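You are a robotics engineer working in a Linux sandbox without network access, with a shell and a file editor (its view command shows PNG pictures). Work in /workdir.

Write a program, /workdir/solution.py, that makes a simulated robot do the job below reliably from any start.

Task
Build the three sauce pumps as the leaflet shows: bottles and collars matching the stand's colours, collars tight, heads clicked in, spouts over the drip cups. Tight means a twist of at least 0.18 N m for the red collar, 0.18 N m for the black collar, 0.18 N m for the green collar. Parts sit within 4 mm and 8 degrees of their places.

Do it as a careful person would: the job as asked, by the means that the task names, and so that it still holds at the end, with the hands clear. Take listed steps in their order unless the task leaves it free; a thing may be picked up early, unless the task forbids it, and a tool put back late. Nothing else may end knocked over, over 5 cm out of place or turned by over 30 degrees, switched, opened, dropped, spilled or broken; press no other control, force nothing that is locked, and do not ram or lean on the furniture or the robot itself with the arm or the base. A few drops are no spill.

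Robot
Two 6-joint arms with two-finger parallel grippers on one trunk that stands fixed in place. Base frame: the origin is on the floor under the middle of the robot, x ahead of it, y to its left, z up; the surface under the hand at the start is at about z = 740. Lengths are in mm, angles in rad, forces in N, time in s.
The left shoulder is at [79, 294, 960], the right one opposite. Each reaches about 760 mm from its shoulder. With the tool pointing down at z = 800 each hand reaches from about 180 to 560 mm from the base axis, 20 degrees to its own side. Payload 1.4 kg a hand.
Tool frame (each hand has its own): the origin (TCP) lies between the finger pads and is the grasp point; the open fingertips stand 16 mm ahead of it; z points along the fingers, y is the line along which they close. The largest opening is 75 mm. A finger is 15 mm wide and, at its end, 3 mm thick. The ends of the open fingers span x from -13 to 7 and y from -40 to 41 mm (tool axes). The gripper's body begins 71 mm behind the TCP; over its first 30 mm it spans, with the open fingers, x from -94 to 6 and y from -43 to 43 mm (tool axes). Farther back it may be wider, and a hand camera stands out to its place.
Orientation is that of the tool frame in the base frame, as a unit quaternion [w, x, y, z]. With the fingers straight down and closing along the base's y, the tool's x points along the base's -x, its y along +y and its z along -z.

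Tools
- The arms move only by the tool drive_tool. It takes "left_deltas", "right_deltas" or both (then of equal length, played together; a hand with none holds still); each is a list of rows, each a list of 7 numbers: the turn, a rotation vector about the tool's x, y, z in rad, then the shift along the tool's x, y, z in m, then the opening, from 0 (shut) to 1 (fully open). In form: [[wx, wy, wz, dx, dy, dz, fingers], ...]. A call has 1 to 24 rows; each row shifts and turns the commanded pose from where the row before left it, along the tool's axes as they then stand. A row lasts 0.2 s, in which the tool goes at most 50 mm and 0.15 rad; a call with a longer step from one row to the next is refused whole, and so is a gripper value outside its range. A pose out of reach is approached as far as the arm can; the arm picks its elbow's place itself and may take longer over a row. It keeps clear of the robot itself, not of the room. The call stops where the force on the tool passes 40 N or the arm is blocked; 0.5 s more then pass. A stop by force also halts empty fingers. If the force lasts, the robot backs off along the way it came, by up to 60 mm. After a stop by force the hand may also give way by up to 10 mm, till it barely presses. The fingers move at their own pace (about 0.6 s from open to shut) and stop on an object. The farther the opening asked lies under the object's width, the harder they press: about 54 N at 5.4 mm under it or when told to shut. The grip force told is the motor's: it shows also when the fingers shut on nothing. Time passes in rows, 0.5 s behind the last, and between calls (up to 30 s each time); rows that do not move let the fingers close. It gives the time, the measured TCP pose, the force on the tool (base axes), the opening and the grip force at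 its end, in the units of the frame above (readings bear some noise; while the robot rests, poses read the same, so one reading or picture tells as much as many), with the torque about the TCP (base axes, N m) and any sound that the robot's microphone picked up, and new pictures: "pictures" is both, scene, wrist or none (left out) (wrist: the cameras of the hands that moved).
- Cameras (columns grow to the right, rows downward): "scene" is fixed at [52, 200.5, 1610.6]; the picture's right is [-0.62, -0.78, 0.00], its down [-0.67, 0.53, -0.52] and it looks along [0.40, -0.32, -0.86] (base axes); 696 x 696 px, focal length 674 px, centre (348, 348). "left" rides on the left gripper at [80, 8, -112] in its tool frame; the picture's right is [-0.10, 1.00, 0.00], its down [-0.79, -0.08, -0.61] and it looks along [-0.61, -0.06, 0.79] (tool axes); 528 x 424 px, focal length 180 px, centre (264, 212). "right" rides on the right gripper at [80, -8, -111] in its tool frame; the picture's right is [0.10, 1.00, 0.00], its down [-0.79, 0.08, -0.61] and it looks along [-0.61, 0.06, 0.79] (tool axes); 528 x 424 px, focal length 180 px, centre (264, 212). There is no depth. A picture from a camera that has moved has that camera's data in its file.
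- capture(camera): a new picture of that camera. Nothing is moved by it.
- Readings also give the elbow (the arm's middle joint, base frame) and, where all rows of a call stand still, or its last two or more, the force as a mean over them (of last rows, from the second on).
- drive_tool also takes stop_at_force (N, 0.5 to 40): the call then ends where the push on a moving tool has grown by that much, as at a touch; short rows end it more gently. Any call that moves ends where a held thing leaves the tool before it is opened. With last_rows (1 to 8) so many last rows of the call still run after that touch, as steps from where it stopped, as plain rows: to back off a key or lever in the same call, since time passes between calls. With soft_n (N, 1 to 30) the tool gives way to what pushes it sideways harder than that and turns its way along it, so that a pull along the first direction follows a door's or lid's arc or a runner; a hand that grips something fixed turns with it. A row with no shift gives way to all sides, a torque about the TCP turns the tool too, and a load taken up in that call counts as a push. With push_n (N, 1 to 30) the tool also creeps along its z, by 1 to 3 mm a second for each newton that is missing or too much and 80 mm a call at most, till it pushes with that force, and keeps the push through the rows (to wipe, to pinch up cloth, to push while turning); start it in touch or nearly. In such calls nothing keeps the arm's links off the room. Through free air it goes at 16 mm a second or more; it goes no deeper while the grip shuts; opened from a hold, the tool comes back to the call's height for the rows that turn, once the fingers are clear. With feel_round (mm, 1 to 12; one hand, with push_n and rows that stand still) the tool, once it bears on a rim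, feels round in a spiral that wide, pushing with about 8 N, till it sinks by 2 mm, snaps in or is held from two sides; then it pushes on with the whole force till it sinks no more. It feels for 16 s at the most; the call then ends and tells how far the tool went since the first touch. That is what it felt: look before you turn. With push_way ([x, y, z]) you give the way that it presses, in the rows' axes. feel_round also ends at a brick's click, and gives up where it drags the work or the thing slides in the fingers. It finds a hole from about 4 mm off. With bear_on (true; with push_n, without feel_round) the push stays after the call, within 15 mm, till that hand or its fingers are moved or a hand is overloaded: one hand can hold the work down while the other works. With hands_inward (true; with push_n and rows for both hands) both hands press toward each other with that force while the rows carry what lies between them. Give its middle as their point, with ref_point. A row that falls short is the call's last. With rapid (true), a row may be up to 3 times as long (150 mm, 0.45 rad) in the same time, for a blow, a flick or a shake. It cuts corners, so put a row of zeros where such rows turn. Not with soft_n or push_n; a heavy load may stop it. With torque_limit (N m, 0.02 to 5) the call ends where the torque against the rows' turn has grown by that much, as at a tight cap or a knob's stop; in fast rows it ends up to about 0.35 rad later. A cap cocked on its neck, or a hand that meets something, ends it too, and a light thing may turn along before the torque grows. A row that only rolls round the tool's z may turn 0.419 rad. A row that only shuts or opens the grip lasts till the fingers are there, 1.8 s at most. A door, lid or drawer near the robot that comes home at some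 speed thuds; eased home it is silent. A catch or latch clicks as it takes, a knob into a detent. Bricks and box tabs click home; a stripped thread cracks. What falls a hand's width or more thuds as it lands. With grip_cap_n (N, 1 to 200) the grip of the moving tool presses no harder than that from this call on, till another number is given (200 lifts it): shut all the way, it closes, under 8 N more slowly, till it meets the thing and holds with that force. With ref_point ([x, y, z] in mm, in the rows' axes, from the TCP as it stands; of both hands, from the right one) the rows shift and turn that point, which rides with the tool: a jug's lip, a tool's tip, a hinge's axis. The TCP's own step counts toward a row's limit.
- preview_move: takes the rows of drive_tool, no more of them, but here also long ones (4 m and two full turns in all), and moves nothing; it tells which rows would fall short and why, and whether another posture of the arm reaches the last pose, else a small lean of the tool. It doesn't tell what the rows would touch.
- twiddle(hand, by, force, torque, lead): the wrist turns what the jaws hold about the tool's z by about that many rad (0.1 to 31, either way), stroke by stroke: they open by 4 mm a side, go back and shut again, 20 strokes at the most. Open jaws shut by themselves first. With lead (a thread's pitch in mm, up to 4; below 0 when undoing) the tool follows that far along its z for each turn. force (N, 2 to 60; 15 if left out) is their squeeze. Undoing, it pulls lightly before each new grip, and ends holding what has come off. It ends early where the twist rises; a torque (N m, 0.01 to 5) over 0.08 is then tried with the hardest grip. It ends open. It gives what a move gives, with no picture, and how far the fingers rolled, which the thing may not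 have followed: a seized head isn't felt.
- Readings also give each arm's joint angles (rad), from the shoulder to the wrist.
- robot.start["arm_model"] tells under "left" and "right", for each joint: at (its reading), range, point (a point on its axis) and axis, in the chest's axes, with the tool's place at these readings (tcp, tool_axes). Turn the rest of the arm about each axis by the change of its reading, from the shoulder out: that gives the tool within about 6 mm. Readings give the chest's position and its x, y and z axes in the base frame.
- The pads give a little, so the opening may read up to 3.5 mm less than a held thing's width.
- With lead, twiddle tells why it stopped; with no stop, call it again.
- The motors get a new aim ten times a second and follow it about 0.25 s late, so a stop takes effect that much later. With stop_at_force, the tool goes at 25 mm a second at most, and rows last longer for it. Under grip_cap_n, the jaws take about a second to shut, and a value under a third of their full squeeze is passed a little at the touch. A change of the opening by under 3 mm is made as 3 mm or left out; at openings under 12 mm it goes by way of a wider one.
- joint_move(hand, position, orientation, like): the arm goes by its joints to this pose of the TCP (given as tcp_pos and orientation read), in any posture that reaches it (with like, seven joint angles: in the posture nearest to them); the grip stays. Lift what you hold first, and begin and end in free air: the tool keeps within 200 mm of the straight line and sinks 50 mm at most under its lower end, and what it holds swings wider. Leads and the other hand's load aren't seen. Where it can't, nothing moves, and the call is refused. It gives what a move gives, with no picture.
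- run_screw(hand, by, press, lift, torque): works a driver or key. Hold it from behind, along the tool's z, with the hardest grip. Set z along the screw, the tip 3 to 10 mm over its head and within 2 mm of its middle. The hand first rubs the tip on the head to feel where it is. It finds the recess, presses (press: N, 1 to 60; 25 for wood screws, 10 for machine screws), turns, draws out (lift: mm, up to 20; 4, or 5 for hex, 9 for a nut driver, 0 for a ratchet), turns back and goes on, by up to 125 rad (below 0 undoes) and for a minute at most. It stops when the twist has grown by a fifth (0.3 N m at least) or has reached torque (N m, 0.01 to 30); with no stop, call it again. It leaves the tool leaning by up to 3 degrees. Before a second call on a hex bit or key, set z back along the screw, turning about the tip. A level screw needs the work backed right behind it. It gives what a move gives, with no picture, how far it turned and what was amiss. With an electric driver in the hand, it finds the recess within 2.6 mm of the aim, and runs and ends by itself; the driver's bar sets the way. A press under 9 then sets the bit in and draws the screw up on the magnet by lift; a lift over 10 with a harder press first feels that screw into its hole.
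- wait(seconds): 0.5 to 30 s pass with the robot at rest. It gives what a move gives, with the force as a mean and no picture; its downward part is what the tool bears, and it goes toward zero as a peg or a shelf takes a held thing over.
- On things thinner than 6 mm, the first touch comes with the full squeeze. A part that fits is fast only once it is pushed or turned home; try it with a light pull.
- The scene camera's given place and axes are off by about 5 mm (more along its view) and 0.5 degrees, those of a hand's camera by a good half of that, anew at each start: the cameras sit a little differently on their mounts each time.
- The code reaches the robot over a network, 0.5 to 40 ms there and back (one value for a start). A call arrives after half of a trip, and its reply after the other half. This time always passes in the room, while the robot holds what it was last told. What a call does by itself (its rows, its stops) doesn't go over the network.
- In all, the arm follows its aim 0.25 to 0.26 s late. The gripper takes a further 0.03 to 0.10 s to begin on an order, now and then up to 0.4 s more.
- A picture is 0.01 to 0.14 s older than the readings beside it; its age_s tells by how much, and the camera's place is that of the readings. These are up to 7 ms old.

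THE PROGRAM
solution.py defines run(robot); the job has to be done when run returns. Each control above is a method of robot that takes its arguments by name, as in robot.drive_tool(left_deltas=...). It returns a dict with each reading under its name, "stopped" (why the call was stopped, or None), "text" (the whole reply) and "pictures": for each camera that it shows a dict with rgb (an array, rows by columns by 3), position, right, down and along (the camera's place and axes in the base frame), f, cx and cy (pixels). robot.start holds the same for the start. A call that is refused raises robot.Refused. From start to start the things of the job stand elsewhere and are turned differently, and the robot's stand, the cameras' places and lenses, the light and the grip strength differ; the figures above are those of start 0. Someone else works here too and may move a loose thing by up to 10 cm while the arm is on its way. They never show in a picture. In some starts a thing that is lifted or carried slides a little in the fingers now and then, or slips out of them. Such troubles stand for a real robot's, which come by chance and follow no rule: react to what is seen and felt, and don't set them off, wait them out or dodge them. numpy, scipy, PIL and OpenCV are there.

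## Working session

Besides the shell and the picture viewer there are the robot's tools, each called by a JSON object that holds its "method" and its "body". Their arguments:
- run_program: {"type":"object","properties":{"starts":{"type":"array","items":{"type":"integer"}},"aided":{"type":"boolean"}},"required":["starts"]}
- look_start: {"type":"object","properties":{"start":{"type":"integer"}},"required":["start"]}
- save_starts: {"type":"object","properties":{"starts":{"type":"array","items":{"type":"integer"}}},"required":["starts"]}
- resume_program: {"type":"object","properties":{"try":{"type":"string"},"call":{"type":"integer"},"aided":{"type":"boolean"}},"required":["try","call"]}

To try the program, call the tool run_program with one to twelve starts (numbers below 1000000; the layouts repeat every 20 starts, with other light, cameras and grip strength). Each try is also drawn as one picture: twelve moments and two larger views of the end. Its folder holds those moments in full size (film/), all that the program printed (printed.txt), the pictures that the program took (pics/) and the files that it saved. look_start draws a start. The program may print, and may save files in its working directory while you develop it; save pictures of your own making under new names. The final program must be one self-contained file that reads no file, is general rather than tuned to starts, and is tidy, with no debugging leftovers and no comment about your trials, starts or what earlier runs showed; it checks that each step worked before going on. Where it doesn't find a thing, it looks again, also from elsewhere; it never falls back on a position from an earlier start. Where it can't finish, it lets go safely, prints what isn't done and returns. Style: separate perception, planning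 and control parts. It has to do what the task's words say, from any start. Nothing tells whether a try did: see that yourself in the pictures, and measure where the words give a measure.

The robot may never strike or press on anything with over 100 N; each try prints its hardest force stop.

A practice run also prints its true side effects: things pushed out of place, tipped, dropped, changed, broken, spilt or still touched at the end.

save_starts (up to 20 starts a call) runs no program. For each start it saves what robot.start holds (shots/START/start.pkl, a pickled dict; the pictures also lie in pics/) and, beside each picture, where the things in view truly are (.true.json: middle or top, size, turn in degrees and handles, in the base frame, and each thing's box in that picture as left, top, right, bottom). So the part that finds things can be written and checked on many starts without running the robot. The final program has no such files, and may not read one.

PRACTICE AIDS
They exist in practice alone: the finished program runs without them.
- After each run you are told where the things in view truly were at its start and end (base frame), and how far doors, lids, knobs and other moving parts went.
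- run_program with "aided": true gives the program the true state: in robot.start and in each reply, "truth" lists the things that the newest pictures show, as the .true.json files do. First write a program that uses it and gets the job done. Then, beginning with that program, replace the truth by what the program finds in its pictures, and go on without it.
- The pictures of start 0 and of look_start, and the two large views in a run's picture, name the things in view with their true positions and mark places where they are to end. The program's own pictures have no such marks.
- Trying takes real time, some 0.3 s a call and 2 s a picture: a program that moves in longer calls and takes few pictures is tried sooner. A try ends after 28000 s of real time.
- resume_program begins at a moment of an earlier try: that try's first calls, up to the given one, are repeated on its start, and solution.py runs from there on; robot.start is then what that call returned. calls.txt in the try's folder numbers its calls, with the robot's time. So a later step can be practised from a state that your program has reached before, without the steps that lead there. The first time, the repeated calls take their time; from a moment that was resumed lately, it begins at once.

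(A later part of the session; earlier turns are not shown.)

```bash
cd /workdir && cat src/g_paths.py src/h_grasps.py
```

```text
from f_track import *

# ======================================================================================================================
# Planning: clearances, paths and places to look from
# ======================================================================================================================


def clearances(points, bodies, reach):
    """The distance from each point to the table or the nearest body, cut off at reach."""
    flat = points.reshape(-1, 3)
    out = np.minimum(flat[:, 2] - TABLE_Z, reach)
    low, high = flat.min(0) - reach, flat.max(0) + reach
    for body in bodies:
        corners = apply(body.pose, body.shape.corners)
        a, b = corners.min(0), corners.max(0)
        if (a < high).all() and (b > low).all():
            near = np.flatnonzero(flat[:, 2] < b[2] + reach)
            near = near[((flat[near, :2] > a[:2] - reach) & (flat[near, :2] < b[:2] + reach)).all(-1)]
            if len(near):
                out[near] = np.minimum(out[near], body.distance(flat[near], reach))
    return out.reshape(points.shape[:-1])


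def ridges_of(bodies):
    """The ridges that stand clear of the board."""
    ridges = np.vstack([np.c_[apply(b.pose, b.shape.ridges[:, :3]), b.shape.ridges[:, 3]] for b in bodies])
    return ridges[ridges[:, 2] > PLATE_Z + 4]


def ridge_clearances(tools, openings, ridges, reach, bulk=0.0):
    """The distance from the hand at each pose to the nearest ridge, which could slip between the points on its skin."""
    middles, out = apply(tools, np.array([0, 0, -80.0])), np.full(len(tools), float(reach))
    centre = middles.mean(0)
    ridges = ridges[norm(ridges[:, :3] - centre) < norm(middles - centre).max() + 145 + reach]
    local = apply(inverse(tools), ridges[:, :3])
    pose, ridge = np.nonzero((np.abs(local[..., 1]) < 70 + reach) & (np.abs(local[..., 0]) < 112 + reach)
                             & (local[..., 2] < FINGERTIP + 6 + reach))
    distance = GRIPPER.distance(local[pose, ridge], np.broadcast_to(openings, len(tools))[pose], reach + 5, bulk)
    np.minimum.at(out, pose, distance - ridges[ridge, 3])
    return out


def tool_pose(position, azimuth, pitch, roll=0.0):
    """Fingers down, then tipped outward by pitch toward the azimuth and rolled about themselves."""
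    return frame(rot_about(EZ, azimuth) @ rot_about(EY, np.pi - np.asarray(pitch)) @ rot_about(EZ, roll), position)


def link_clearances(arm, q, bodies, reach):
    joints = arm.model.links(q)
    spots = [(1, 2, t, LINK_RADII[1]) for t in (0.3, 0.55, 0.8)] + [(2, 3, 0, 42), (2, 3, 1, 35), (3, 4, 1, 42)]
    centres = np.stack([joints[:, a] + t * (joints[:, b] - joints[:, a]) for a, b, t, _ in spots], 1)
    return (clearances(centres, bodies, reach + LINK_RADII[1]) - [spot[3] for spot in spots]).min(1)


class Space:
    """The room as one arm, with what it holds, has to keep clear of it."""

    def __init__(self, world, arm, without=()):
        self.arm = arm
        self.bodies = world.bodies(without) + world.unseen + world.other(arm).bodies()
        self.ridges = ridges_of(world.bodies(without))
        self.points = GRIPPER.points(arm.opening)
        if arm.held:
            self.points = np.vstack([self.points, apply(arm.in_hand, arm.held.skin)])

    def clearance(self, q, reach):
        arm, tools = self.arm, self.arm.model.tool(q)
        return np.min([clearances(apply(tools, self.points), self.bodies, reach).min(1),
                       ridge_clearances(tools, arm.opening, self.ridges, reach),
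                       link_clearances(arm, q, self.bodies, reach), 3 * arm.chain.body_room(arm.chain.forward(q))], 0)


def joint_way(a, b):
    """About how far the hand's outer parts travel between two postures."""
    return norm((b - a) * (480, 420, 380, 230, 170, 110))


def ways_out(arm, tool):
    """Directions in which the hand may get clear from a pose."""
    back, home = -tool[:3, 2], unit((arm.root - tool[:3, 3]) * (1, 1, 0))
    return unit([EZ, back, EZ + back, EZ + home, 0.3 * EZ + home, EZ + np.cross(EZ, home), EZ - np.cross(EZ, home)])


def plan_path(space, goal):
    """Postures from the arm's present one to the goal, with free straight ways between them; None without any."""
    arm, ends = space.arm, np.array([space.arm.q, goal])
    folded = np.concatenate([ends + (0, a, b, c, 0, 0) for a, b, c in (
        (-0.12, 0, 0), (-0.3, 0, 0.15), (-0.6, 0.3, 0.2), (-0.9, 0.6, 0.2), (-0.2, -0.3, 0.3))])
    for margin, slope, count in ((18, 0.12, 2), (14, 0.06, 7), (7, 0.02, 7)):
        moved, room = arm.model.solve(np.array([shift(length * way) @ tool for tool in arm.model.tool(ends)
                                                for way in ways_out(arm, tool)[:count] for length in (30, 70, 130)]))
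        between = np.vstack([moved[room > 0.02], np.clip(folded, JOINT_LOW + 0.08, JOINT_HIGH - 0.08)])
        path = shortest_path(space, ends, between, margin, slope)
        if path is not None:
            return path
    return None


def shortest_path(space, ends, between, margin, slope):
    """Near its ends a path has to gain clearance only at the slope, till it has the margin."""
    end_room = space.clearance(ends, margin)

    def clear(q):
        needed = np.minimum(margin, (end_room - 1.5 + slope * joint_way(q[:, None], ends)).min(1))
        return space.clearance(q, margin) >= needed - 1e-6

    def free(a, b):
        q = np.linspace(a, b, int(joint_way(a, b) / 14) + 3)
        return all(clear(part).all() for part in (q[1::4], q))

    nodes = np.vstack([ends, between[clear(between)]])
    cost, checked = joint_way(nodes[:, None], nodes) + 40, {}
    while True:
        distance, previous = dijkstra(cost, indices=0, return_predecessors=True)
        if not np.isfinite(distance[1]):
            return None
        route = [1]
        while route[0] != 0:
            route.insert(0, previous[route[0]])
        for a, b in zip(route, route[1:]):
            if (a, b) not in checked:
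                checked[a, b] = free(nodes[a], nodes[b])
            if not checked[a, b]:
                cost[a, b] = cost[b, a] = 0
                break
        else:
            return nodes[route]


def plan_retreat(space):
    """A short way up or back that keeps the hand clearest of all, from wherever it has stopped."""
    arm, shares, options = space.arm, np.linspace(0, 1, 7)[:, None], []
    for length, way in itertools.product((70, 35), ways_out(arm, arm.tool)[:4]):
        q, room = arm.model.solve(shift(shares * length * way) @ arm.model.tool(arm.q))
        if room.min() > min(room[0], 0.02) - 0.01:
            clearance = space.clearance(q, 12)
            options.append((clearance[1:].min() + clearance.mean() + length / 35, q))
    return max(options, key=lambda option: option[0], default=(0, np.array([arm.q, arm.q])))[1]


def sight_quality(view, points, poses, mask):
    """From 0 to 1: how well a camera at each of the poses would show each point; mask is where its own hand stands."""
    pixels, depth = view.project(points, poses)
    column, row = np.moveaxis(np.clip(pixels, 0, view.size - 1).astype(int), -1, 0)
    off_axis = norm(pixels - view.centre) / view.focal
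    return view.inside(pixels, depth, 14) * ~mask[row, column] / (1 + (depth * (1 + 0.25 * off_axis) / 300) ** 3)


def plan_look(world, arm, sample_view, points, earlier, heights, random):
    """Postures, the best first, from which the hand's camera shows these points well and from new sides.

    earlier lists the eye and the quality at each point of the views that there are already.
    """
    count, space = 1500, Space(world, arm)
    low, high = points.min(0)[:2] - (230, 170), points.max(0)[:2] + (40, 170)
    position = np.c_[random.uniform(low, high, (count, 2)), random.uniform(*heights, count)]
    azimuth = heading(position - arm.root) + random.uniform(-0.8, 0.8, count)
    tools = tool_pose(position, azimuth, random.uniform(-0.3, 0.9, count), random.uniform(-2.2, 2.2, count))
    q, room = arm.model.solve(tools)
    usable = (room > 0.1) & (norm((position - arm.root)[:, :2]) > 260)
    q, cameras = q[usable], tools[usable] @ arm.mount
    if not len(q):
        return
    quality = sight_quality(sample_view, points, cameras, sample_view.covered(sample_view.own_hand, 8))
    directions = unit(cameras[:, None, :3, 3] - points)
    worth = quality / (1 + sum(seen for _, seen in earlier) ** 2 / 4)
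    for eye, seen in earlier:
        worth = worth * (1 - np.minimum(1, 1.5 * seen) * np.exp(12 * (np.sum(directions * unit(eye - points), -1) - 1)))
    effort = 1 + joint_way(q, arm.q) / 2500
    best = np.argsort(-worth.sum(1) / effort)[:60]
    best = best[space.clearance(q[best], 30) >= 25][:20]
    gain = np.array([worth[k] @ in_sight(space.bodies, cameras[k, :3, 3], points) for k in best])
    for k in np.argsort(-gain / effort[best]):
        yield q[best[k]], gain[k]


def in_sight(bodies, eye, points, depth=25.0):
    """Whether nothing stands between the eye and each point, the last bit of the way aside."""
    return first_hits(bodies, eye, points - eye)[0] > 1 - depth / norm(points - eye)
from g_paths import *

# ======================================================================================================================
# Planning: how a part is taken, and by way of which resting places it gets to its goal
# ======================================================================================================================

PAD_X, FINGER_ROOM, WAYS_IN = -1.0, 6.0, np.array([40.0, 52, 65, 80, 95])
REGRASP_COST, NO_WAY = 4.0, 1e3


@dataclass
class Grips:
    """A table of grips: the tool's pose in the part's frame, the width between the pads, and what speaks against it."""
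    tools: np.ndarray
    widths: np.ndarray
    costs: np.ndarray
    sites: np.ndarray


def grip_sites(kind):
    """Places to pinch: the point, the closing directions, the width there and a cost."""
    def around(axis, count, span):
        return list(rot_about(axis, np.arange(count) * span / count) @ (EY if axis is not EY else EX))

    if kind.name == "drip cup":
        return [(on_axis(CUP_HEIGHT - 1), [EY], 2 * CUP_RADIUS, 0)]
    if kind.name == "bottle":
        return [(on_axis(z), [EY], 2 * BOTTLE_HALF, cost) for z, cost in ((68, 0), (54, 0.2), (36, 0.4))] + [
            (on_axis(BOTTLE_HEIGHT - 7), around(EZ, 6, np.pi / 2), 2 * NECK_RADIUS, 0.8)]
    if kind.name == "tube":
        return [(on_axis(z), [EY], 2 * TUBE_RADIUS, cost) for z, cost in ((106, 0), (111, 0.1), (115, 0.5), (80, 0.3))
                ] + [(on_axis(z), [EY], 8, cost) for z, cost in ((48, 1.0), (30, 1.5), (12, 2.0))]
    if kind.name == "collar":
        return [(on_axis(z), [EY], 2 * COLLAR_RADIUS, cost) for z, cost in ((9, 0), (12, 0.6))]
    if kind.name == "spring":
        return [(on_axis(z), [EY], 2 * SPRING_RADIUS, cost) for z, cost in ((28, 0), (22, 0.1), (32, 0.5))]
    knob, spout = on_axis((STEM_HEIGHT + HEAD_HEIGHT) / 2), SPOUT_BEND - SPOUT_ROOT
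    return ([(knob + z * EZ, around(EZ, 24, 2 * np.pi), 2 * KNOB_RADIUS, cost) for z, cost in ((1, 0), (-5, 0.6))] +
            [(knob + 10.5 * way, [EZ, -EZ], HEAD_HEIGHT - STEM_HEIGHT, 1.2) for way in (EY, -EY, -EX)] +
            [(SPOUT_ROOT + t * spout, around(unit(spout), 16, 2 * np.pi), 2 * SPOUT_RADIUS, cost)
             for t, cost in ((0.37, 0.6), (0.62, 1.4))] +
            [(on_axis(16), around(EZ, 12, 2 * np.pi), 2 * STEM_RADIUS, 1.0)])


def misses(kind, tools, points):
    """For each tool pose in a part's frame: whether these points on the hand stay out of the part."""
    placed = apply(tools, points)
    return kind.shape.distance(placed.reshape(-1, 3), 1).reshape(placed.shape[:2]).min(1) > -0.3


def make_grips(kind):
    rows = []
    for site, closings, width, cost in grip_sites(kind):
        for closing, (depth, extra) in itertools.product(closings, ((3, 0), (7, 0.1), (10.5, 0.4), (12.5, 1.2))):
            start = -EZ if abs(closing[2]) < 0.9 else EY
            axes = rot_about(closing, np.arange(24 if kind.turns == 1 else 36) * (15 if kind.turns == 1 else 10) * DEG)
            axes = axes @ axes_from(start - closing * (start @ closing), closing)
            tools = frame(axes, site - axes @ (PAD_X, 0, depth))
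            tools = tools[misses(kind, tools, np.vstack([GRIPPER.points(width + 0.5), GRIPPER.finger_points(width + 5)]))]
            fingers = np.vstack([GRIPPER.finger_points(width + gap) for gap in (1, 6, 12)])
            risks = sum(0.8 * ~misses(kind, tools @ shift(error), fingers) for error in 3 * np.array([EX, -EX, EZ]))
            rows += [(tool, width, cost + extra + risk, site) for tool, risk in zip(tools, risks)]
    return Grips(*map(np.array, zip(*rows)))


GRIP_TABLES = {}


def grips_of(kind):
    if kind.name not in GRIP_TABLES:
        GRIP_TABLES[kind.name] = make_grips(kind)
    return GRIP_TABLES[kind.name]


def symmetries(kind):
    """The motions in a part's own frame that leave it looking the same."""
    count = kind.turns or 30
    turns = upright(np.zeros(3), np.arange(count) * 2 * np.pi / count)
    flip = frame(rot(np.pi * EX), on_axis(SPRING_HEIGHT))
    return np.concatenate([turns, turns @ flip]) if kind is SPRING else turns


@dataclass(eq=False)
class Berth:
    """A pose at which a part lies or may be let go; the straight way down to it is lift long.

    Where something guides the part, this way is the only one. An open berth is a free place on the board.
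    """
    pose: np.ndarray
    lift: float = 25.0
    cost: float = 0.0
    guided: bool = False
    open: bool = False


@dataclass
class Hold:
    """One way to take a part from a berth or to leave it there."""
    arm: ArmState
    berth: Berth
    tool: np.ndarray
    part_pose: np.ndarray
    width: float
    site: np.ndarray
    hand_way: np.ndarray = None
    part_way: np.ndarray = None
    opening: float = 0.0


def posture_cost(arm, tools):
    q, room = arm.model.solve(tools)
    return np.where(room > 0.03, 1.5 * (1 - ramp(room, 0.03, 0.3)) ** 2, NO_WAY), q


def crowding(clearance):
    return np.where(clearance > 0.6, 1.5 * (1 - ramp(clearance, 0.6, 5)) ** 2, NO_WAY)


class Table:
    """What each grip costs one arm at one berth, for each of the part's symmetries."""

    def __init__(self, router, arm, berth, grips):
        self.router, self.arm, self.berth, self.grips = router, arm, berth, grips
        self.part_poses = berth.pose @ router.symmetries
        self.costs = np.full((len(grips.tools), len(self.part_poses)), NO_WAY)
        grip, turn = np.nonzero(router.above_ground(berth, grips, self.part_poses))
        tools = self.part_poses[turn] @ grips.tools[grip]
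        if len(tools):
            here, _ = posture_cost(arm, tools)
            above, _ = posture_cost(arm, shift(berth.lift * EZ) @ tools)
            slant = 1 + tools[:, 2, 2]
            self.costs[grip, turn] = here + 0.5 * above + berth.cost + 1.2 * slant + 0.8 * np.maximum(-tools[:, 2, 0], 0)
            for failed in router.failed:
                unlike = norm(pose_step(failed, tools) / np.repeat([0.35, 15], 3))
                self.costs[grip, turn] += 2.5 * np.exp(-unlike ** 2)
        self.checked, self.holds = np.zeros(self.costs.shape, bool), {}

    def best(self):
        return self.costs.min(1)

    def hold(self, grip):
        turn = self.costs[grip].argmin()
        return self.holds.get((grip, turn))

    def examine(self, grip, rank):
        """Brings the room into the cost of this grip and of its rivals; rank is each grip's cost elsewhere."""
        turn = self.costs[grip].argmin()
        if self.checked[grip, turn]:
            pose = self.part_poses[turn]
            hold = Hold(self.arm, self.berth, pose @ self.grips.tools[grip], pose, self.grips.widths[grip],
                        apply(pose, self.grips.sites[grip]))
            self.costs[grip, turn] += self.router.find_ways(hold)
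            self.holds[grip, turn] = hold
            return
        total = np.where(self.checked, np.inf, self.costs + rank[:, None])
        total[grip, turn] = -1
        batch = np.argsort(total, axis=None)[:150]
        grips, turns = np.unravel_index(batch[total.ravel()[batch] < NO_WAY], total.shape)
        tools = self.part_poses[turns] @ self.grips.tools[grips]
        self.costs[grips, turns] += crowding(self.router.hand_clearance(tools, self.grips.widths[grips] + 5))
        self.checked[grips, turns] = True


def hand_points(tools, openings):
    """Points on the hand at tool poses, each with its own opening."""
    side = np.zeros((len(GRIPPER.points(0)), 3))
    side[:2 * len(GRIPPER.finger_skin), 1] = np.repeat([0.5, -0.5], len(GRIPPER.finger_skin))
    local = GRIPPER.points(0) + np.reshape(openings, (-1, 1, 1)) * side
    return local @ np.swapaxes(tools[:, :3, :3], 1, 2) + tools[:, None, :3, 3]


def hand_clearances(tools, openings, bodies, ridges, bulk=3.0):
    """The room about the hand at tool poses. Its body, which lies farther from the tool's point, needs bulk more."""
    points = hand_points(tools, openings)
    thicker = np.where(np.arange(points.shape[1]) < 2 * len(GRIPPER.finger_skin), 0, bulk)
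    room = (clearances(points, bodies, 9) - thicker).min(1)
    free = room > 0
    if free.any():
        openings = np.broadcast_to(openings, len(tools))[free]
        room[free] = np.minimum(room[free], ridge_clearances(tools[free], openings, ridges, 9, bulk - 1) - 1)
    return room


class Router:
    """Plans the grips and resting places by which one part gets to one of its goals.

    It shuns the tool poses that have failed. It plans as if the parts that it is ignoring were gone, and as if the
    foreseen bodies were there.
    """

    def __init__(self, world, part, goals, random, failed=(), ignoring=(), foreseen=()):
        self.world, self.part, self.kind, self.goals, self.random = world, part, part.kind, goals, random
        self.failed = failed
        self.grips, self.symmetries = grips_of(part.kind), symmetries(part.kind)
        self.bodies = world.bodies([part, *ignoring]) + list(foreseen)
        self.ridges = ridges_of(self.bodies)
        self.loose = [b for b in self.bodies if isinstance(b, Part) and b.station is None]
        self.firm = [b for b in self.bodies if b not in self.loose]
        self.tables, self.ground_cache, self.stops = {}, {}, []

    def above_ground(self, berth, grips, part_poses):
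        """Which grips keep the hand's outermost points above the part's own lowest level."""
        floor = 0.0 if berth.open else TABLE_Z
        key = (id(grips), *np.round(berth.pose[2, :3], 3), round(berth.pose[2, 3] - floor, 1))
        if key not in self.ground_cache:
            up = np.einsum("sj,gjk->gsk", part_poses[:, 2], grips.tools)
            lowest = (up[..., :3] @ GRIPPER.extremes.T).min(-1) + up[..., 3]
            tips = up[..., 3] + up[..., 2] * FINGERTIP - np.abs(up[..., 1]) * (grips.widths[:, None] / 2 + 5)
            self.ground_cache[key] = np.minimum(lowest, tips) > floor + 0.5
        return self.ground_cache[key]

    def hand_clearance(self, tools, openings):
        return hand_clearances(tools, openings, self.bodies, self.ridges)

    def find_ways(self, hold):
        """Fills in how the open hand and the held part come and go; gives what that adds to the cost."""
        back, own = -hold.tool[:3, 2], Body(self.kind.shape, hold.part_pose)
        steps = np.array([0, 0.1, 0.25, 0.45, 0.7, 1])[:, None]

        def along(way, shares):
            tools = shift(shares * way) @ hold.tool
            posture, q = posture_cost(hold.arm, tools)
            return tools, posture.max() + crowding(link_clearances(hold.arm, q[[0, -1]], self.bodies, 15).min() - 6)

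        def far_enough(direction):
            ways = WAYS_IN[:, None] * direction
            tools = np.repeat(shift(ways) @ hold.tool, 3, 0)
            room = own.distance(hand_points(tools, np.tile((0, 25, 50), len(ways))).reshape(-1, 3), 12)
            return ways[np.argmax(np.r_[room.reshape(len(ways), -1).min(1)[:-1] > 10, True])]

        options = []
        for way, room in itertools.product(map(far_enough, unit([back, back + EZ, EZ])), (FINGER_ROOM, 3)):
            opening = min(hold.width + 2 * room, MAX_OPENING)
            tools, cost = along(way, steps)
            if cost < NO_WAY:
                cost += 0.5 * crowding(self.hand_clearance(tools, opening).min()) + 0.1 * (FINGER_ROOM - room)
                cost += crowding(own.distance(hand_points(tools, opening).reshape(-1, 3), 9).min() + 1.5)
                options.append((cost, way, opening))
        hand_cost, hold.hand_way, hold.opening = min(options, key=lambda option: option[0], default=(NO_WAY, None, 0))
        if hand_cost >= NO_WAY:
            return NO_WAY
        options, skin = [], apply(hold.part_pose, self.kind.skin)
        for extra, way in self.part_ways(hold):
            shares = np.linspace(0, 1, int(norm(way) / 7) + 2)[:, None]
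            tools, cost = along(way, shares)
            if cost < NO_WAY and self.hand_clearance(tools, hold.width).min() > 0.3:
                if not hold.berth.guided:
                    swept = skin + (shares * way)[:, None]
                    firm, loose = (clearances(swept, bodies, 8).min(1) for bodies in (self.firm, self.loose))
                    cost += NO_WAY * (firm.min() < min(firm[0], 0) - 1.5 or firm[-1] < 4)
                    cost += 0.4 * np.clip(min(loose[0], 0) - 1 - loose.min(), 0, 6)
                options.append((cost + extra, way))
                if cost < 0.5:
                    break
        part_cost, hold.part_way = min(options, key=lambda option: option[0], default=(NO_WAY, None))
        return 0.3 * (hand_cost + part_cost) if part_cost < NO_WAY else NO_WAY

    def part_ways(self, hold):
        yield 0, hold.berth.lift * EZ
        if not hold.berth.guided and not hold.berth.open:
            sideways = circle_points(np.zeros(3), EZ, 1, 10)[0]
            yield 1, 45 * unit(EZ - hold.tool[:3, 2])
            for length, rise in ((45, 30), (70, 22), (110, 22)):
                for way in sideways[np.argsort(sideways[:, 0])]:
                    yield 1.5 + length / 50, length * way + rise * EZ

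    def table(self, arm, berth, grips):
        if (arm, berth, id(grips)) not in self.tables:
            self.tables[arm, berth, id(grips)] = Table(self, arm, berth, grips)
        return self.tables[arm, berth, id(grips)]

    def free_places(self, count, farthest=125):
        """Berths on the board at which the part may be put down."""
        rests = [up for up in self.kind.rests if up[2] > -0.9 or self.kind.turns == 1]
        rests = [up for up in rests if up[2] < 0.9 or self.kind.name not in ("tube", "head")]
        rests = [up for up in rests if up[2] > 0.9 or self.kind.name not in ("collar", "spring")]
        if self.kind.name == "bottle" and self.part.pose[2, 2] > 0.7:
            rests = rests[:1]
        spots = np.c_[self.random.uniform((-135, -335), (farthest, 335), (1500, 2)), np.zeros(1500)]
        spots = spots[ground(spots) == 0]
        turns = rot_about(EZ, self.random.uniform(0, 2 * np.pi, len(spots))) @ np.array(
            [rot_between(up, EZ) if up[2] > -0.9 else rot(np.pi * EX) for up in rests])[np.arange(len(spots)) % len(rests)]
        poses = frame(turns, spots - turns @ self.kind.shape.centre)
        corners = apply(poses, self.kind.corners)
        poses = shift(-corners[..., 2].min(1)[:, None] * EZ) @ poses
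        poses = poses[(np.abs(corners[..., :2]) < BOARD_HALF - 8).all((1, 2))]
        outline = apply(poses, self.kind.skin[::4])
        room = np.minimum.reduce([body.distance(outline.reshape(-1, 3), 40) for body in self.bodies[1:]])
        room = room.reshape(len(poses), -1).min(1)
        return [Berth(poses[k], cost=0.02 * (40 - room[k]) + 1.5 * (poses[k][2, 2] < -0.9), open=True)
                for k in np.argsort(-room * self.random.uniform(0.6, 1, len(room)))[:count] if room[k] > 8]

    def _cheapest(self, grips, arms, first):
        """The cheapest chain of (table, grip, each grip's cost elsewhere) as far as the tables know, and its cost."""
        def lowest(entries):
            costs = np.array([cost for cost, _ in entries])
            return costs.min(0), [entries[k][1] for k in costs.argmin(0)]

        def onward(arm, table_of, stop_costs):
            entries = [(table_of(goal).best(), (goal, None)) for goal in self.goals]
            entries += [(table_of(stop).best() + cost, (stop, rest)) for stop, (cost, rest) in stop_costs.items()]
            return lowest(entries)

        def leaving(berth, ahead):
            options = []
            for arm, (cost, links) in ahead.items():
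                rank = cost + self.grips.costs
                total = self.table(arm, berth, self.grips).best() + rank
                options.append((total.min(), arm, total.argmin(), rank, links[total.argmin()]))
            return min(options, key=lambda option: option[0])

        def chain(berth, option):
            _, arm, grip, rank, link = option
            taken = self.table(arm, berth, self.grips)
            return [(taken, grip, rank)] + arrival(arm, self.grips, grip, link, taken.best() + self.grips.costs)

        def arrival(arm, table, grip, link, rank):
            berth, rest = link
            return [(self.table(arm, berth, table), grip, rank)] + (chain(berth, rest) if rest else [])

        stop_costs, earlier = {}, {}
        for _ in range(3 if self.stops else 1 if first else 0):
            ahead = {arm: onward(arm, lambda b: self.table(arm, b, self.grips), stop_costs) for arm in self.world.arms}
            earlier, stop_costs = stop_costs, {}
            for stop in self.stops:
                option = leaving(stop, ahead)
                stop_costs[stop] = (option[0] + REGRASP_COST, option)
        if first:
            option = leaving(first, {arm: ahead[arm] for arm in arms})
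            return option[0], chain(first, option)
        cost, links = onward(arms[0], lambda b: self.table(arms[0], b, grips), earlier)
        return cost[0], arrival(arms[0], grips, 0, links[0], np.zeros(1))

    def _search(self, grips, arms, first, limit):
        for _ in range(limit):
            cost, chain = self._cheapest(grips, arms, first)
            if cost >= NO_WAY:
                break
            open_links = [link for link in chain if link[0].hold(link[1]) is None]
            if not open_links:
                return cost, [table.hold(grip) for table, grip, _ in chain]
            for table, grip, rank in open_links:
                before = table.costs[grip].min()
                table.examine(grip, rank)
                if table.costs[grip].min() > before + 1:
                    break
        return NO_WAY, []

    def _plan(self, grips, arms, first):
        best = self._search(grips, arms, first, 150)
        if best[0] > REGRASP_COST + 3 and not self.goals[0].open:
            if best[0] >= NO_WAY or not self.stops:
                self.stops += self.free_places(60)
            best = min(best, self._search(grips, arms, first, 400), key=lambda result: result[0])
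        return best

    def aim_at_free_places(self, away_from=None):
        """Takes for its goals the free places on the near half of the board, those near a point aside."""
        self.goals = [place for place in self.free_places(90, 20)
                      if away_from is None or norm(place.pose[:3, 3] - away_from) > 130][:50]
        return self

    def cost_of_taking(self):
        """What it costs to lift the part from where it lies, wherever it is to go."""
        berth = berth_of(self.part)
        self.goals = [berth]
        return self._search(self.grips, self.world.arms, berth, 150)[0] / 2

    def plan_taking(self):
        """The cost and the holds, taking and leaving by turns, from where the part lies."""
        return self._plan(self.grips, self.world.arms, berth_of(self.part))

    def plan_leaving(self, arm):
        """The same for a part that the arm holds already. If the fingers are in the way, it is let go from higher up."""
        held = Grips(inverse(arm.in_hand)[None], np.array([arm.opening + 1]), np.zeros(1), arm.site[None])
        cost, holds = self._plan(held, [arm], None)
        if holds:
            return cost, holds
        places = self.goals if self.goals[0].open else self.stops
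        places += [replace(place, pose=shift(6 * EZ) @ place.pose, cost=place.cost + 3) for place in places[:50]]
        return self._search(held, [arm], None, 400)


def berth_of(part):
    """Where a part lies, and how far it has to go straight up to be free."""
    axis = apply(part.pose, np.outer(np.linspace(0, part.shape.corners[:, 2].max(), 12), EZ))
    holder = {TUBE: (RACK_X, RACK_TOP), SPRING: (PEG_X, PEG_TOP), HEAD: (SOCKET_X, SOCKET_TOP)}.get(part.kind)
    if holder and abs(part.pose[2, 2]) > 0.85:
        x, top = holder
        if any(((norm(axis[:, :2] - (x, y)) < 8) & (np.abs(axis[:, 2] - top) < 8)).any() for y in HOLDER_YS):
            return Berth(part.pose, top + 14 - axis[:, 2].min(), guided=True)
    if any(norm(part.middle[:2] - (POCKET_X, y)) < 30 for y in STATION_Y.values()):
        lowest = apply(part.pose, part.kind.corners)[:, 2].min()
        return Berth(part.pose, max(FITTINGS[part.kind.name].mouth + 14 - lowest, 25), guided=True)
    return Berth(part.pose, 45.0)
```

```bash
cd /workdir && cat src/i_plans.py src/l_skills.py
```

```text
from h_grasps import *

# ======================================================================================================================
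# Planning: where parts go in the pumps, and the strokes that turn them there
# ======================================================================================================================


def spout_headings(world, head, colour):
    """Headings from which the spout can be swung over its cup without meeting another pump."""
    others = [part for part in world.parts if part.station not in (None, colour)]
    headings = [SPOUT_HEADING]
    for way in (1, -1):
        for angle in SPOUT_HEADING + way * np.arange(1, 14) * 10 * DEG:
            pose = upright(world.spot("head", colour, FITTINGS["head"].seat), angle)
            if clearances(apply(pose, head.skin), others, 10).min() < 8:
                break
            headings.append(angle)
    return np.array(headings)


def berths_in_pump(world, part, colour):
    name = part.kind.name
    fitting = FITTINGS[name]
    headings = spout_headings(world, part, colour) if part.kind is HEAD else [SPOUT_HEADING]
    return [Berth(upright(world.spot(name, colour, fitting.seat + drop), angle),
                  lift=max(fitting.mouth + 12 - fitting.seat - drop, 25), guided=True,
                  cost=2.4 * (drop - fitting.drops[0]) / (fitting.drops[-1] + 1) + 0.4 * abs(angle - SPOUT_HEADING))
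            for drop in fitting.drops for angle in headings]


def plumb(pose, point):
    """The pose stood upright about a point in its own frame."""
    return turned(pose, rot_between(pose[:3, 2], EZ), apply(pose, point))


def tool_over(arm, tip, target):
    """The tool's pose at which the held part stands plumb with its tip at the target."""
    pose = plumb(arm.held.pose, tip)
    if arm.held.kind.turns == 4:
        pose = turned(pose, rot(-wrap(heading(pose[:3, 0]), np.pi / 2) * EZ), apply(pose, tip))
    return shift(target - apply(pose, tip)) @ pose @ inverse(arm.in_hand)


def plan_sighting(world, arm, sample_view, stack, mouth):
    """A pose beside the mouth from which the hand's camera sees the most of it past the held part; None without any."""
    tools = np.array([tool_over(arm, np.zeros(3), point) for point in circle_points(mouth + 12 * EZ, EZ, 28, 8)[0]])
    q, room = arm.model.solve(tools)
    free = (room > 0.02) & (Space(world, arm).clearance(q, 8) > 5)

    def shown(tool):
        view = copy.copy(sample_view)
        view.pose = tool @ arm.mount
        return len(Edges(view, stack[:1], stack + [Body(arm.held.shape, tool @ arm.in_hand)]))

    return max(tools[free], key=shown, default=None)


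class Hunch:
    """Where a mouth may truly lie from where it seems to be. It is least sure along the line of sight."""

    STEP = 0.2

    def __init__(self, sight, play):
        self.sight, self.play = unit(sight), play
        self.along, aside = np.mgrid[-30:31, -30:31] * self.STEP
        self.offsets = np.stack([aside, self.along, 0 * aside], -1) @ axes_from(EZ, sight).T
        self.odds = (1 + ((self.along / 1.3) ** 2 + (aside / 0.5) ** 2) / 3) ** -2.5
        self.drifts = []

    def aim(self):
        """The offset to start from, given that the tip drifts aside as it is lowered."""
        chance = ndimage.gaussian_filter(self.odds, np.hypot(0.4, self.play / 2) / self.STEP, mode="constant")
        return self.offsets.reshape(-1, 3)[chance.argmax()] - sum(self.drifts) / (len(self.drifts) + 0.8)

    def rule_out(self, start, offset):
        """Takes in that the tip, lowered from one offset from the mouth, has met the rim at another."""
        self.drifts.append((offset - start) * (1, 1, 0))
        self.odds *= 0.1 + 0.9 * ramp(norm((self.offsets - offset)[..., :2]), self.play - 0.3, self.play + 0.5)

    def feel_depth(self, offset):
        """Takes in the height at which the tip seems to be while it lies on the rim."""
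        along = offset[2] * norm(self.sight[:2]) / min(self.sight[2], -0.1)
        P('  depth says', along)  #dbg
        self.odds *= (1 + ((self.along - along) * self.sight[2] / 0.55) ** 2 / 3) ** -1.5


@dataclass
class Stroke:
    """A grip about a seated part's axis, given for an axis through the origin, and the angle that it can swing by."""
    arm: ArmState
    grip: np.ndarray
    hand_way: np.ndarray
    opening: float
    angle: float


def plan_stroke(world, part, centre, width, wanted):
    """The grip at the centre that turns a part best by the wanted angle about the vertical; None without any."""
    step, opening, options = 5 * DEG, width + 2 * FINGER_ROOM, []
    bodies = world.bodies([part])
    ridges = ridges_of(bodies)
    for arm, tilt, depth in itertools.product(world.arms, np.arange(0, 71, 10) * DEG, (6, 10)):
        azimuths = heading(centre - arm.root) + np.copysign(step, wanted) * np.arange(-26, 27)
        grips = tool_pose(np.zeros(3), azimuths, tilt) @ shift((-PAD_X, 0, -depth))
        tools = shift(centre) @ grips
        cost, q = posture_cost(arm, tools)
        usable = np.flatnonzero(cost < NO_WAY)
        if not len(usable):
            continue
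        room = hand_clearances(tools[usable], opening, bodies, ridges)
        cost[usable] += crowding(room - 1) + crowding(link_clearances(arm, q[usable], bodies, 15) - 6)
        for first in np.flatnonzero(cost < NO_WAY):
            worst = np.maximum.accumulate(cost[first:first + 1 + int(min(abs(wanted), 2.6) / step + 0.99)])
            angles = np.minimum(step * np.arange(len(worst)), abs(wanted))
            total = worst + 0.5 * np.maximum((abs(wanted) + 0.01) / (angles + 0.01), 1 + 2 * (angles < abs(wanted)))
            options.append((total.min() + 0.5 * tilt + 6 * max(tilt - 45 * DEG, 0) + 0.03 * depth, arm, grips[first], angles[total.argmin()]))
    for cost, arm, grip, angle in sorted(options, key=lambda option: option[0]):
        if cost >= NO_WAY:
            break
        for way in 50 * unit([EZ - grip[:3, 2], EZ, -grip[:3, 2]]):
            tools = shift(centre + np.linspace(0, 1, 7)[:, None] * way) @ grip
            shut = part.distance(hand_points(tools[:1], width + 2)[0], 3).min()
            room = hand_clearances(tools, opening, bodies + [part], ridges_of(bodies + [part])).min()
            if shut > 0 and room > 1.6 and posture_cost(arm, tools)[0].max() < NO_WAY:
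                return Stroke(arm, grip, way, opening, np.copysign(angle, wanted))
    return None
from k_looking import *

# ======================================================================================================================
# Control: handling the parts
# ======================================================================================================================

GRIP_FORCE = {"drip cup": 12, "bottle": 45, "tube": 45, "collar": 45, "spring": 25, "head": 45}
TIGHT_TWIST, BEAR_DOWN, CLICK_PUSHES = 0.3, 2.5, (17, 23, 30)


def shows_tight(twists):
    """Whether the last twists, read step by step, lie surely above what the task asks for."""
    return twists[-1] >= 1.5 * TIGHT_TWIST or min(twists[-2:]) >= TIGHT_TWIST


class Hands:
    def __init__(self, lookout):
        self.lookout, self.control, self.world, self.random = lookout, lookout.control, lookout.world, lookout.random
        self.failed_grips = []

    def router(self, part, goals=(), ignoring=(), foreseen=()):
        return Router(self.world, part, goals, self.random, self.failed_grips, ignoring, foreseen)

    def holder(self, part):
        return next((arm for arm in self.world.arms if arm.held is part), None)

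    def _find_again(self, part, fit):
        if fit.support < 0.28:
            self.world.forget(part)
            raise Setback(f"the {part.kind} is not where it was", part.middle)

    def _pinch(self, arm, part, width, force):
        self.control.shut(arm, force)
        P('  shut', arm.opening, width, self.control.reply[arm.name + '_grasp_force'])  #dbg
        if not width - 4.5 < arm.opening < width + 2.5:
            raise Setback(f"the fingers have missed the {part.kind}", part.middle)

    def take(self, part, hold, leeway):
        """Lifts a part; gives False, leaving it alone, if a close look shows it more than leeway off the plan."""
        arm, control, world = hold.arm, self.control, self.world
        planned = Part(part.kind, hold.part_pose)
        part.pose, grip = planned.pose, inverse(planned.pose) @ hold.tool
        site = apply(inverse(planned.pose), hold.site)
        self.failed_grips.append(hold.tool)
        control.set_fingers(arm, hold.opening)
        control.go(arm, arm.readings_for(shift(hold.hand_way) @ hold.tool))
        views = [self.lookout.look_from_above(), self.lookout.look(arm, part)][::-1]
        self._find_again(part, refit_resting(world, part, views, 4 * DEG, 2.5, may_flip=True))
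        P('  truth', tell_truth(part))  #dbg
        if farthest_shift(planned, part.pose) > leeway:
            self.failed_grips.pop()
            return False
        control.settle(arm, shift(0.85 * hold.hand_way) @ part.pose @ grip, 2.0, 1)
        control.glide(arm, part.pose @ grip, 9)
        refit_resting(world, part, [self.lookout.look(arm, part)])
        P('  at grip', pose_step(arm.tool, part.pose @ grip) * D6, control.force(arm))  #dbg
        if gap_between(arm.tool, part.pose @ grip)[0] > 7 or control.force(arm) @ unit(hold.hand_way) > 18:
            raise Setback(f"the way to the {part.kind} is blocked", part.middle)
        control.settle(arm, part.pose @ grip, 1.5, 1)
        in_hand = inverse(arm.tool) @ part.pose
        in_hand = turned(in_hand, rot_between(in_hand[:3, :3] @ grip[:3, 1], EY), apply(in_hand, site))
        self._pinch(arm, part, hold.width, GRIP_FORCE[part.kind.name])
        arm.held, arm.site, arm.held_width = part, site, arm.opening
        arm.in_hand = shift(-apply(in_hand, site)[1] * EY) @ in_hand
        refit_held(world, arm, self.lookout.look(arm))
        control.glide(arm, shift(hold.part_way) @ arm.tool)
        notice_slip(world, arm, self.lookout.look(arm))
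        self.failed_grips.pop()
        return True

    def bring(self, hold):
        """Carries the held part to the upper end of the straight way to a berth; gives False if it slid on the way."""
        arm = hold.arm
        self.control.go(arm, arm.readings_for(shift(hold.part_way) @ hold.tool))
        return not notice_slip(self.world, arm, self.lookout.look(arm))

    def _let_go(self, hold):
        """Opens the hand, draws it back and gives views of what it has left."""
        arm, part = hold.arm, hold.arm.held
        self.control.press(arm, 1, 2)
        self.control.release(arm, hold.opening)
        self.control.glide(arm, shift(hold.hand_way) @ arm.tool)
        return [self.lookout.look_from_above(), self.lookout.look(arm, part)][::-1]

    def put_down(self, hold):
        arm, part = hold.arm, hold.arm.held
        self.control.settle(arm, shift(hold.part_way) @ hold.tool, 2.0, 1)
        self.control.glide(arm, shift(5 * EZ) @ hold.tool)
        self.control.sink(arm, 11)
        views = self._let_go(hold)
        part.pose = laid_to_rest(part.kind, shift(-part.kind.hover(part.pose) * EZ) @ part.pose)
        self._find_again(part, refit_resting(self.world, part, views, 6 * DEG, 4))

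    def carry(self, router):
        """Brings the router's part above one of its goals, by way of other grips if need be; gives the hold there."""
        part, leeway = router.part, 5
        for _ in range(9):
            arm = self.holder(part)
            cost, holds = router.plan_leaving(arm) if arm else router.plan_taking()
            P('PLAN', 'leave' if arm else 'take', part.kind, part.middle, cost, *map(describe, holds))  #dbg
            if not holds:
                break
            if not arm:
                leeway = 5 if self.take(part, holds[0], leeway) else 12
            elif self.bring(holds[0]):
                if holds[0].berth in router.goals:
                    return holds[0]
                self.put_down(holds[0])
        raise Setback(f"no way for the {part.kind}")

    def set_aside(self, part, away_from=None):
        self.put_down(self.carry(self.router(part).aim_at_free_places(away_from)))

    def _sight(self, arm, stack, mouth):
        """Finds a pump's parts one by one, from where the held part does not hide them."""
        tool = plan_sighting(self.world, arm, self.lookout.last_view[arm], stack, mouth)
        if tool is not None:
            self.control.glide(arm, tool)
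        view = self.lookout.look(arm, *stack)
        steer_by(self.world, arm, view, stack, mouth)
        for part in stack[::-1]:
            refit_seated(self.world, part, [view], (0.1, 0.7))
        snap(view, [arm.held, *stack], self.world.all_but(None), 'sight', mouth, 60, 5)  #dbg

    def _tip_offset(self, arm, colour):
        """Looks where the held part's tip is from its mouth."""
        part, name = arm.held, arm.held.kind.name
        stack, mouth = self.world.stack(name, colour), self.world.spot(name, colour, FITTINGS[name].mouth)
        view = self.lookout.glance(arm) if stack else self.lookout.look(arm)
        if stack:
            steer_by(self.world, arm, view, stack, mouth)
        snap(view, [part, *stack], self.world.all_but(None), 'aim', mouth, 50, 6)  #dbg
        return apply(part.pose, on_axis(FITTINGS[name].tip)) - mouth, view

    def _aim(self, arm, colour, offset):
        """Steers the held part's tip to an offset from its mouth, by sight; gives the offset that it got to."""
        part, fitting = arm.held, FITTINGS[arm.held.kind.name]
        target = self.world.spot(part.kind.name, colour, fitting.mouth) + offset
        for gain in (1, 1, 0.7, 0.7):
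            self.control.glide(arm, blend(arm.tool, tool_over(arm, on_axis(fitting.tip), target), gain))
            miss = self._tip_offset(arm, colour)[0] - offset
            P('  miss', miss, np.degrees(part.pose[:2, 2]))  #dbg
            if norm(miss[:2]) < 0.25 + 0.35 * fitting.play and angle_between(part.pose[:3, 2], EZ) < 1.5 * DEG:
                break
        return offset + miss

    def insert(self, hold, colour):
        """Puts the held part into its pump: it aims, feels whether the tip goes in, and aims anew if not."""
        arm, part, control, world = hold.arm, hold.arm.held, self.control, self.world
        fitting, stack = FITTINGS[part.kind.name], world.stack(part.kind.name, colour)
        mouth, depth = world.spot(part.kind.name, colour, fitting.mouth), fitting.mouth - fitting.tip - hold.berth.pose[2, 3]

        def entered():
            return fitting.mouth - apply(part.pose, on_axis(fitting.tip))[2]

        if fitting.play < 1:
            self._sight(arm, stack, mouth)
        if fitting.tip:
            control.glide(arm, tool_over(arm, np.zeros(3), mouth + 7 * EZ))
        hunch = Hunch(mouth - apply(tool_over(arm, on_axis(fitting.tip), mouth), arm.mount[:3, 3]), fitting.play)
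        for attempt in range(9 if fitting.play < 1 else 5):
            start = self._aim(arm, colour, hunch.aim() + (3.5 if attempt else 5) * EZ)
            control.sink(arm, 10 - entered())
            P('  ENTERED', entered(), 'of', depth, 'from', start @ axes_from(EZ, hunch.sight), tell_truth(part))  #dbg
            if entered() > min(6.5, depth - 5):
                break
            offset, view = self._tip_offset(arm, colour)
            P('  on rim at', offset @ axes_from(EZ, hunch.sight))  #dbg
            if not notice_slip(world, arm, view):
                hunch.rule_out(start, offset)
                if attempt == 0 and part.kind is not HEAD:
                    hunch.feel_depth(offset)
            control.glide(arm, shift((6 + max(entered(), 0)) * EZ) @ arm.tool)
        else:
            control.glide(arm, shift(20 * EZ) @ arm.tool)
            self.set_aside(part)
            raise Setback(f"the {part.kind} does not go in")
        if entered() > 6.5:
            control.sink(arm, depth + 3 - entered())
        P('  DOWN', entered(), 'of', depth)  #dbg
        views = self._let_go(hold)
        part.station = colour
        self.confirm(part, views)

    def confirm(self, part, views):
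        """Makes sure that a part sits in its pump, by more views if these leave a doubt."""
        if sits_right(self.world, part, views):
            return
        views = self.lookout.look_around(part.middle + 15 * STAR, 2, part.middle[2] + np.array([70, 150]))
        if not views or not sits_right(self.world, part, views):
            part.station, part.fast = None, False
            raise Setback(f"the {part.kind} does not sit right", part.middle)

    def _close_in(self, part, height, width, angle):
        """Brings open fingers about a seated part, so that they can turn it; gives the stroke."""
        stroke = plan_stroke(self.world, part, apply(part.pose, on_axis(height)), width, angle)
        if stroke is None:
            raise Setback(f"no grip turns the {part.kind}")
        arm, centre = stroke.arm, apply(part.pose, on_axis(height))
        P('STROKE', arm.name, np.degrees([angle, stroke.angle, np.arccos(-stroke.grip[2, 2])]))  #dbg
        self.control.set_fingers(arm, stroke.opening)
        self.control.go(arm, arm.readings_for(shift(centre + stroke.hand_way) @ stroke.grip))
        self._track(arm, part, height, self.lookout.look(arm, part))
        self.control.glide(arm, shift(apply(part.pose, on_axis(height))) @ stroke.grip, 10)
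        return stroke

    def _track(self, arm, part, height, view):
        stack = self.world.stack(part.kind.name, part.station)
        steer_by(self.world, arm, view, stack if part.kind is HEAD else [part, *stack], apply(part.pose, on_axis(height)))
        if part.kind is HEAD:
            part.pose = seat_of(self.world, part, part.station)
            refit_head(self.world, part, [view], 50 * DEG)
        snap(view, [part, *stack], self.world.all_but(None), 'track', part.middle)  #dbg

    def _grip_axis(self, part, height, width, stroke, force):
        self._track(stroke.arm, part, height, self.lookout.glance(stroke.arm))
        self.control.settle(stroke.arm, shift(apply(part.pose, on_axis(height))) @ stroke.grip, 1.5, 1)
        self._pinch(stroke.arm, part, width, force)

    def _draw_back(self, part, stroke):
        self.control.glide(stroke.arm, shift(stroke.hand_way) @ stroke.arm.tool)
        self.confirm(part, [self.lookout.look(stroke.arm, part), self.lookout.look_from_above()])

    def tighten(self, collar):
        """Screws a collar down till the twist, less that of a stroke with open fingers, shows it tight."""
        control, height, width = self.control, COLLAR_HEIGHT / 2 + 1, 2 * COLLAR_RADIUS
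        stroke = self._close_in(collar, height, width, -4 * np.pi)
        arm, count = stroke.arm, int(abs(stroke.angle) / (26 * DEG)) + 1
        idle, twists, swung = [], [0.0], abs(stroke.angle)
        for _ in range(count):
            control.swing(arm, collar.middle, stroke.angle / count)
            idle.append(control.twist(arm))
        for _ in range(int(7 * np.pi / abs(stroke.angle)) + 1):
            control.swing(arm, collar.middle, swung)
            self._grip_axis(collar, height, width, stroke, GRIP_FORCE["collar"])
            swung = 0.0
            while swung < abs(stroke.angle) - 3 * DEG and not shows_tight(twists):
                step = min((10 if collar.pose[2, 3] < NEARLY_TIGHT_LEVEL else 30) * DEG, abs(stroke.angle) - swung)
                lead = THREAD_PITCH * step / (2 * np.pi)
                control.swing(arm, collar.middle, -step, -lead - BEAR_DOWN * (swung == 0))
                collar.pose[2, 3], swung = max(TIGHT_LEVEL, collar.pose[2, 3] - lead), swung + step
                twists.append(control.twist(arm) - np.median(idle))
            P('  twists', np.array(twists[-6:]) * 100, 'idle', np.array(idle) * 100, 'turned', (106 - collar.pose[2, 3]) * 120, 'off', arm.tool[:3, 3] - apply(collar.pose, on_axis(height)), control.force(arm), arm.opening)  #dbg
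            collar.fast = shows_tight(twists)
            if collar.fast:
                control.swing(arm, collar.middle, 4 * DEG, BEAR_DOWN)
            control.release(arm, stroke.opening)
            if collar.fast:
                control.swing(arm, collar.middle, swung)
                return self._draw_back(collar, stroke)
        raise Setback(f"the {collar.kind} does not get tight")

    def click_in(self, head):
        """Turns a head's spout over its cup, as far as one grip allows, and once it is there pushes the head home."""
        control, height, width = self.control, (STEM_HEIGHT + HEAD_HEIGHT) / 2 + 1, 2 * KNOB_RADIUS
        stroke = self._close_in(head, height, width, spout_miss(head))
        arm, swung, (low, high) = stroke.arm, 0.0, sorted((0, stroke.angle))
        self._grip_axis(head, height, width, stroke, GRIP_FORCE["head"])
        self._track(arm, head, height, self.lookout.glance(arm))
        for _ in range(3):
            angle, centre = np.clip(spout_miss(head), low - swung - 0.2, high - swung + 0.2), head.pose[:3, 3]
            P('  spout', np.degrees([spout_miss(head), angle]))  #dbg
            if abs(angle) < 1.5 * DEG:
                break
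            control.swing(arm, centre, angle)
            head.pose, swung = turned(head.pose, rot(angle * EZ), centre), swung + angle
            self._track(arm, head, height, self.lookout.look(arm, head))
        if abs(spout_miss(head)) < 3.5 * DEG:
            self._push_home(arm, head)
        control.release(arm, stroke.opening)
        self._draw_back(head, replace(stroke, hand_way=rot(swung * EZ) @ stroke.hand_way))
        if not is_done(head):
            raise Setback("the head is not clicked in with its spout over the cup")

    def _push_home(self, arm, head):
        for force in CLICK_PUSHES:
            before = arm.tool[2, 3]  #dbg
            self.control.press(arm, force, 8)
            P('  push', force, head.fast, before - arm.tool[2, 3], self.control.force(arm))  #dbg
            if head.fast:
                break
        self.control.press(arm, 1, 8)
        P('  relaxed', before - arm.tool[2, 3], self.control.force(arm))  #dbg

    def come_free(self):
        """After a setback: opens an empty hand a little, and takes each hand up and away from what it may touch."""
        for arm in self.world.arms:
            if not arm.held and self.control.fingers[arm] == 0:
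                self.control.release(arm, arm.opening + 10)
            space = Space(self.world, arm)
            if space.clearance(arm.q[None], 25)[0] < 25:
                self.control.follow(arm, plan_retreat(space), 15)
```

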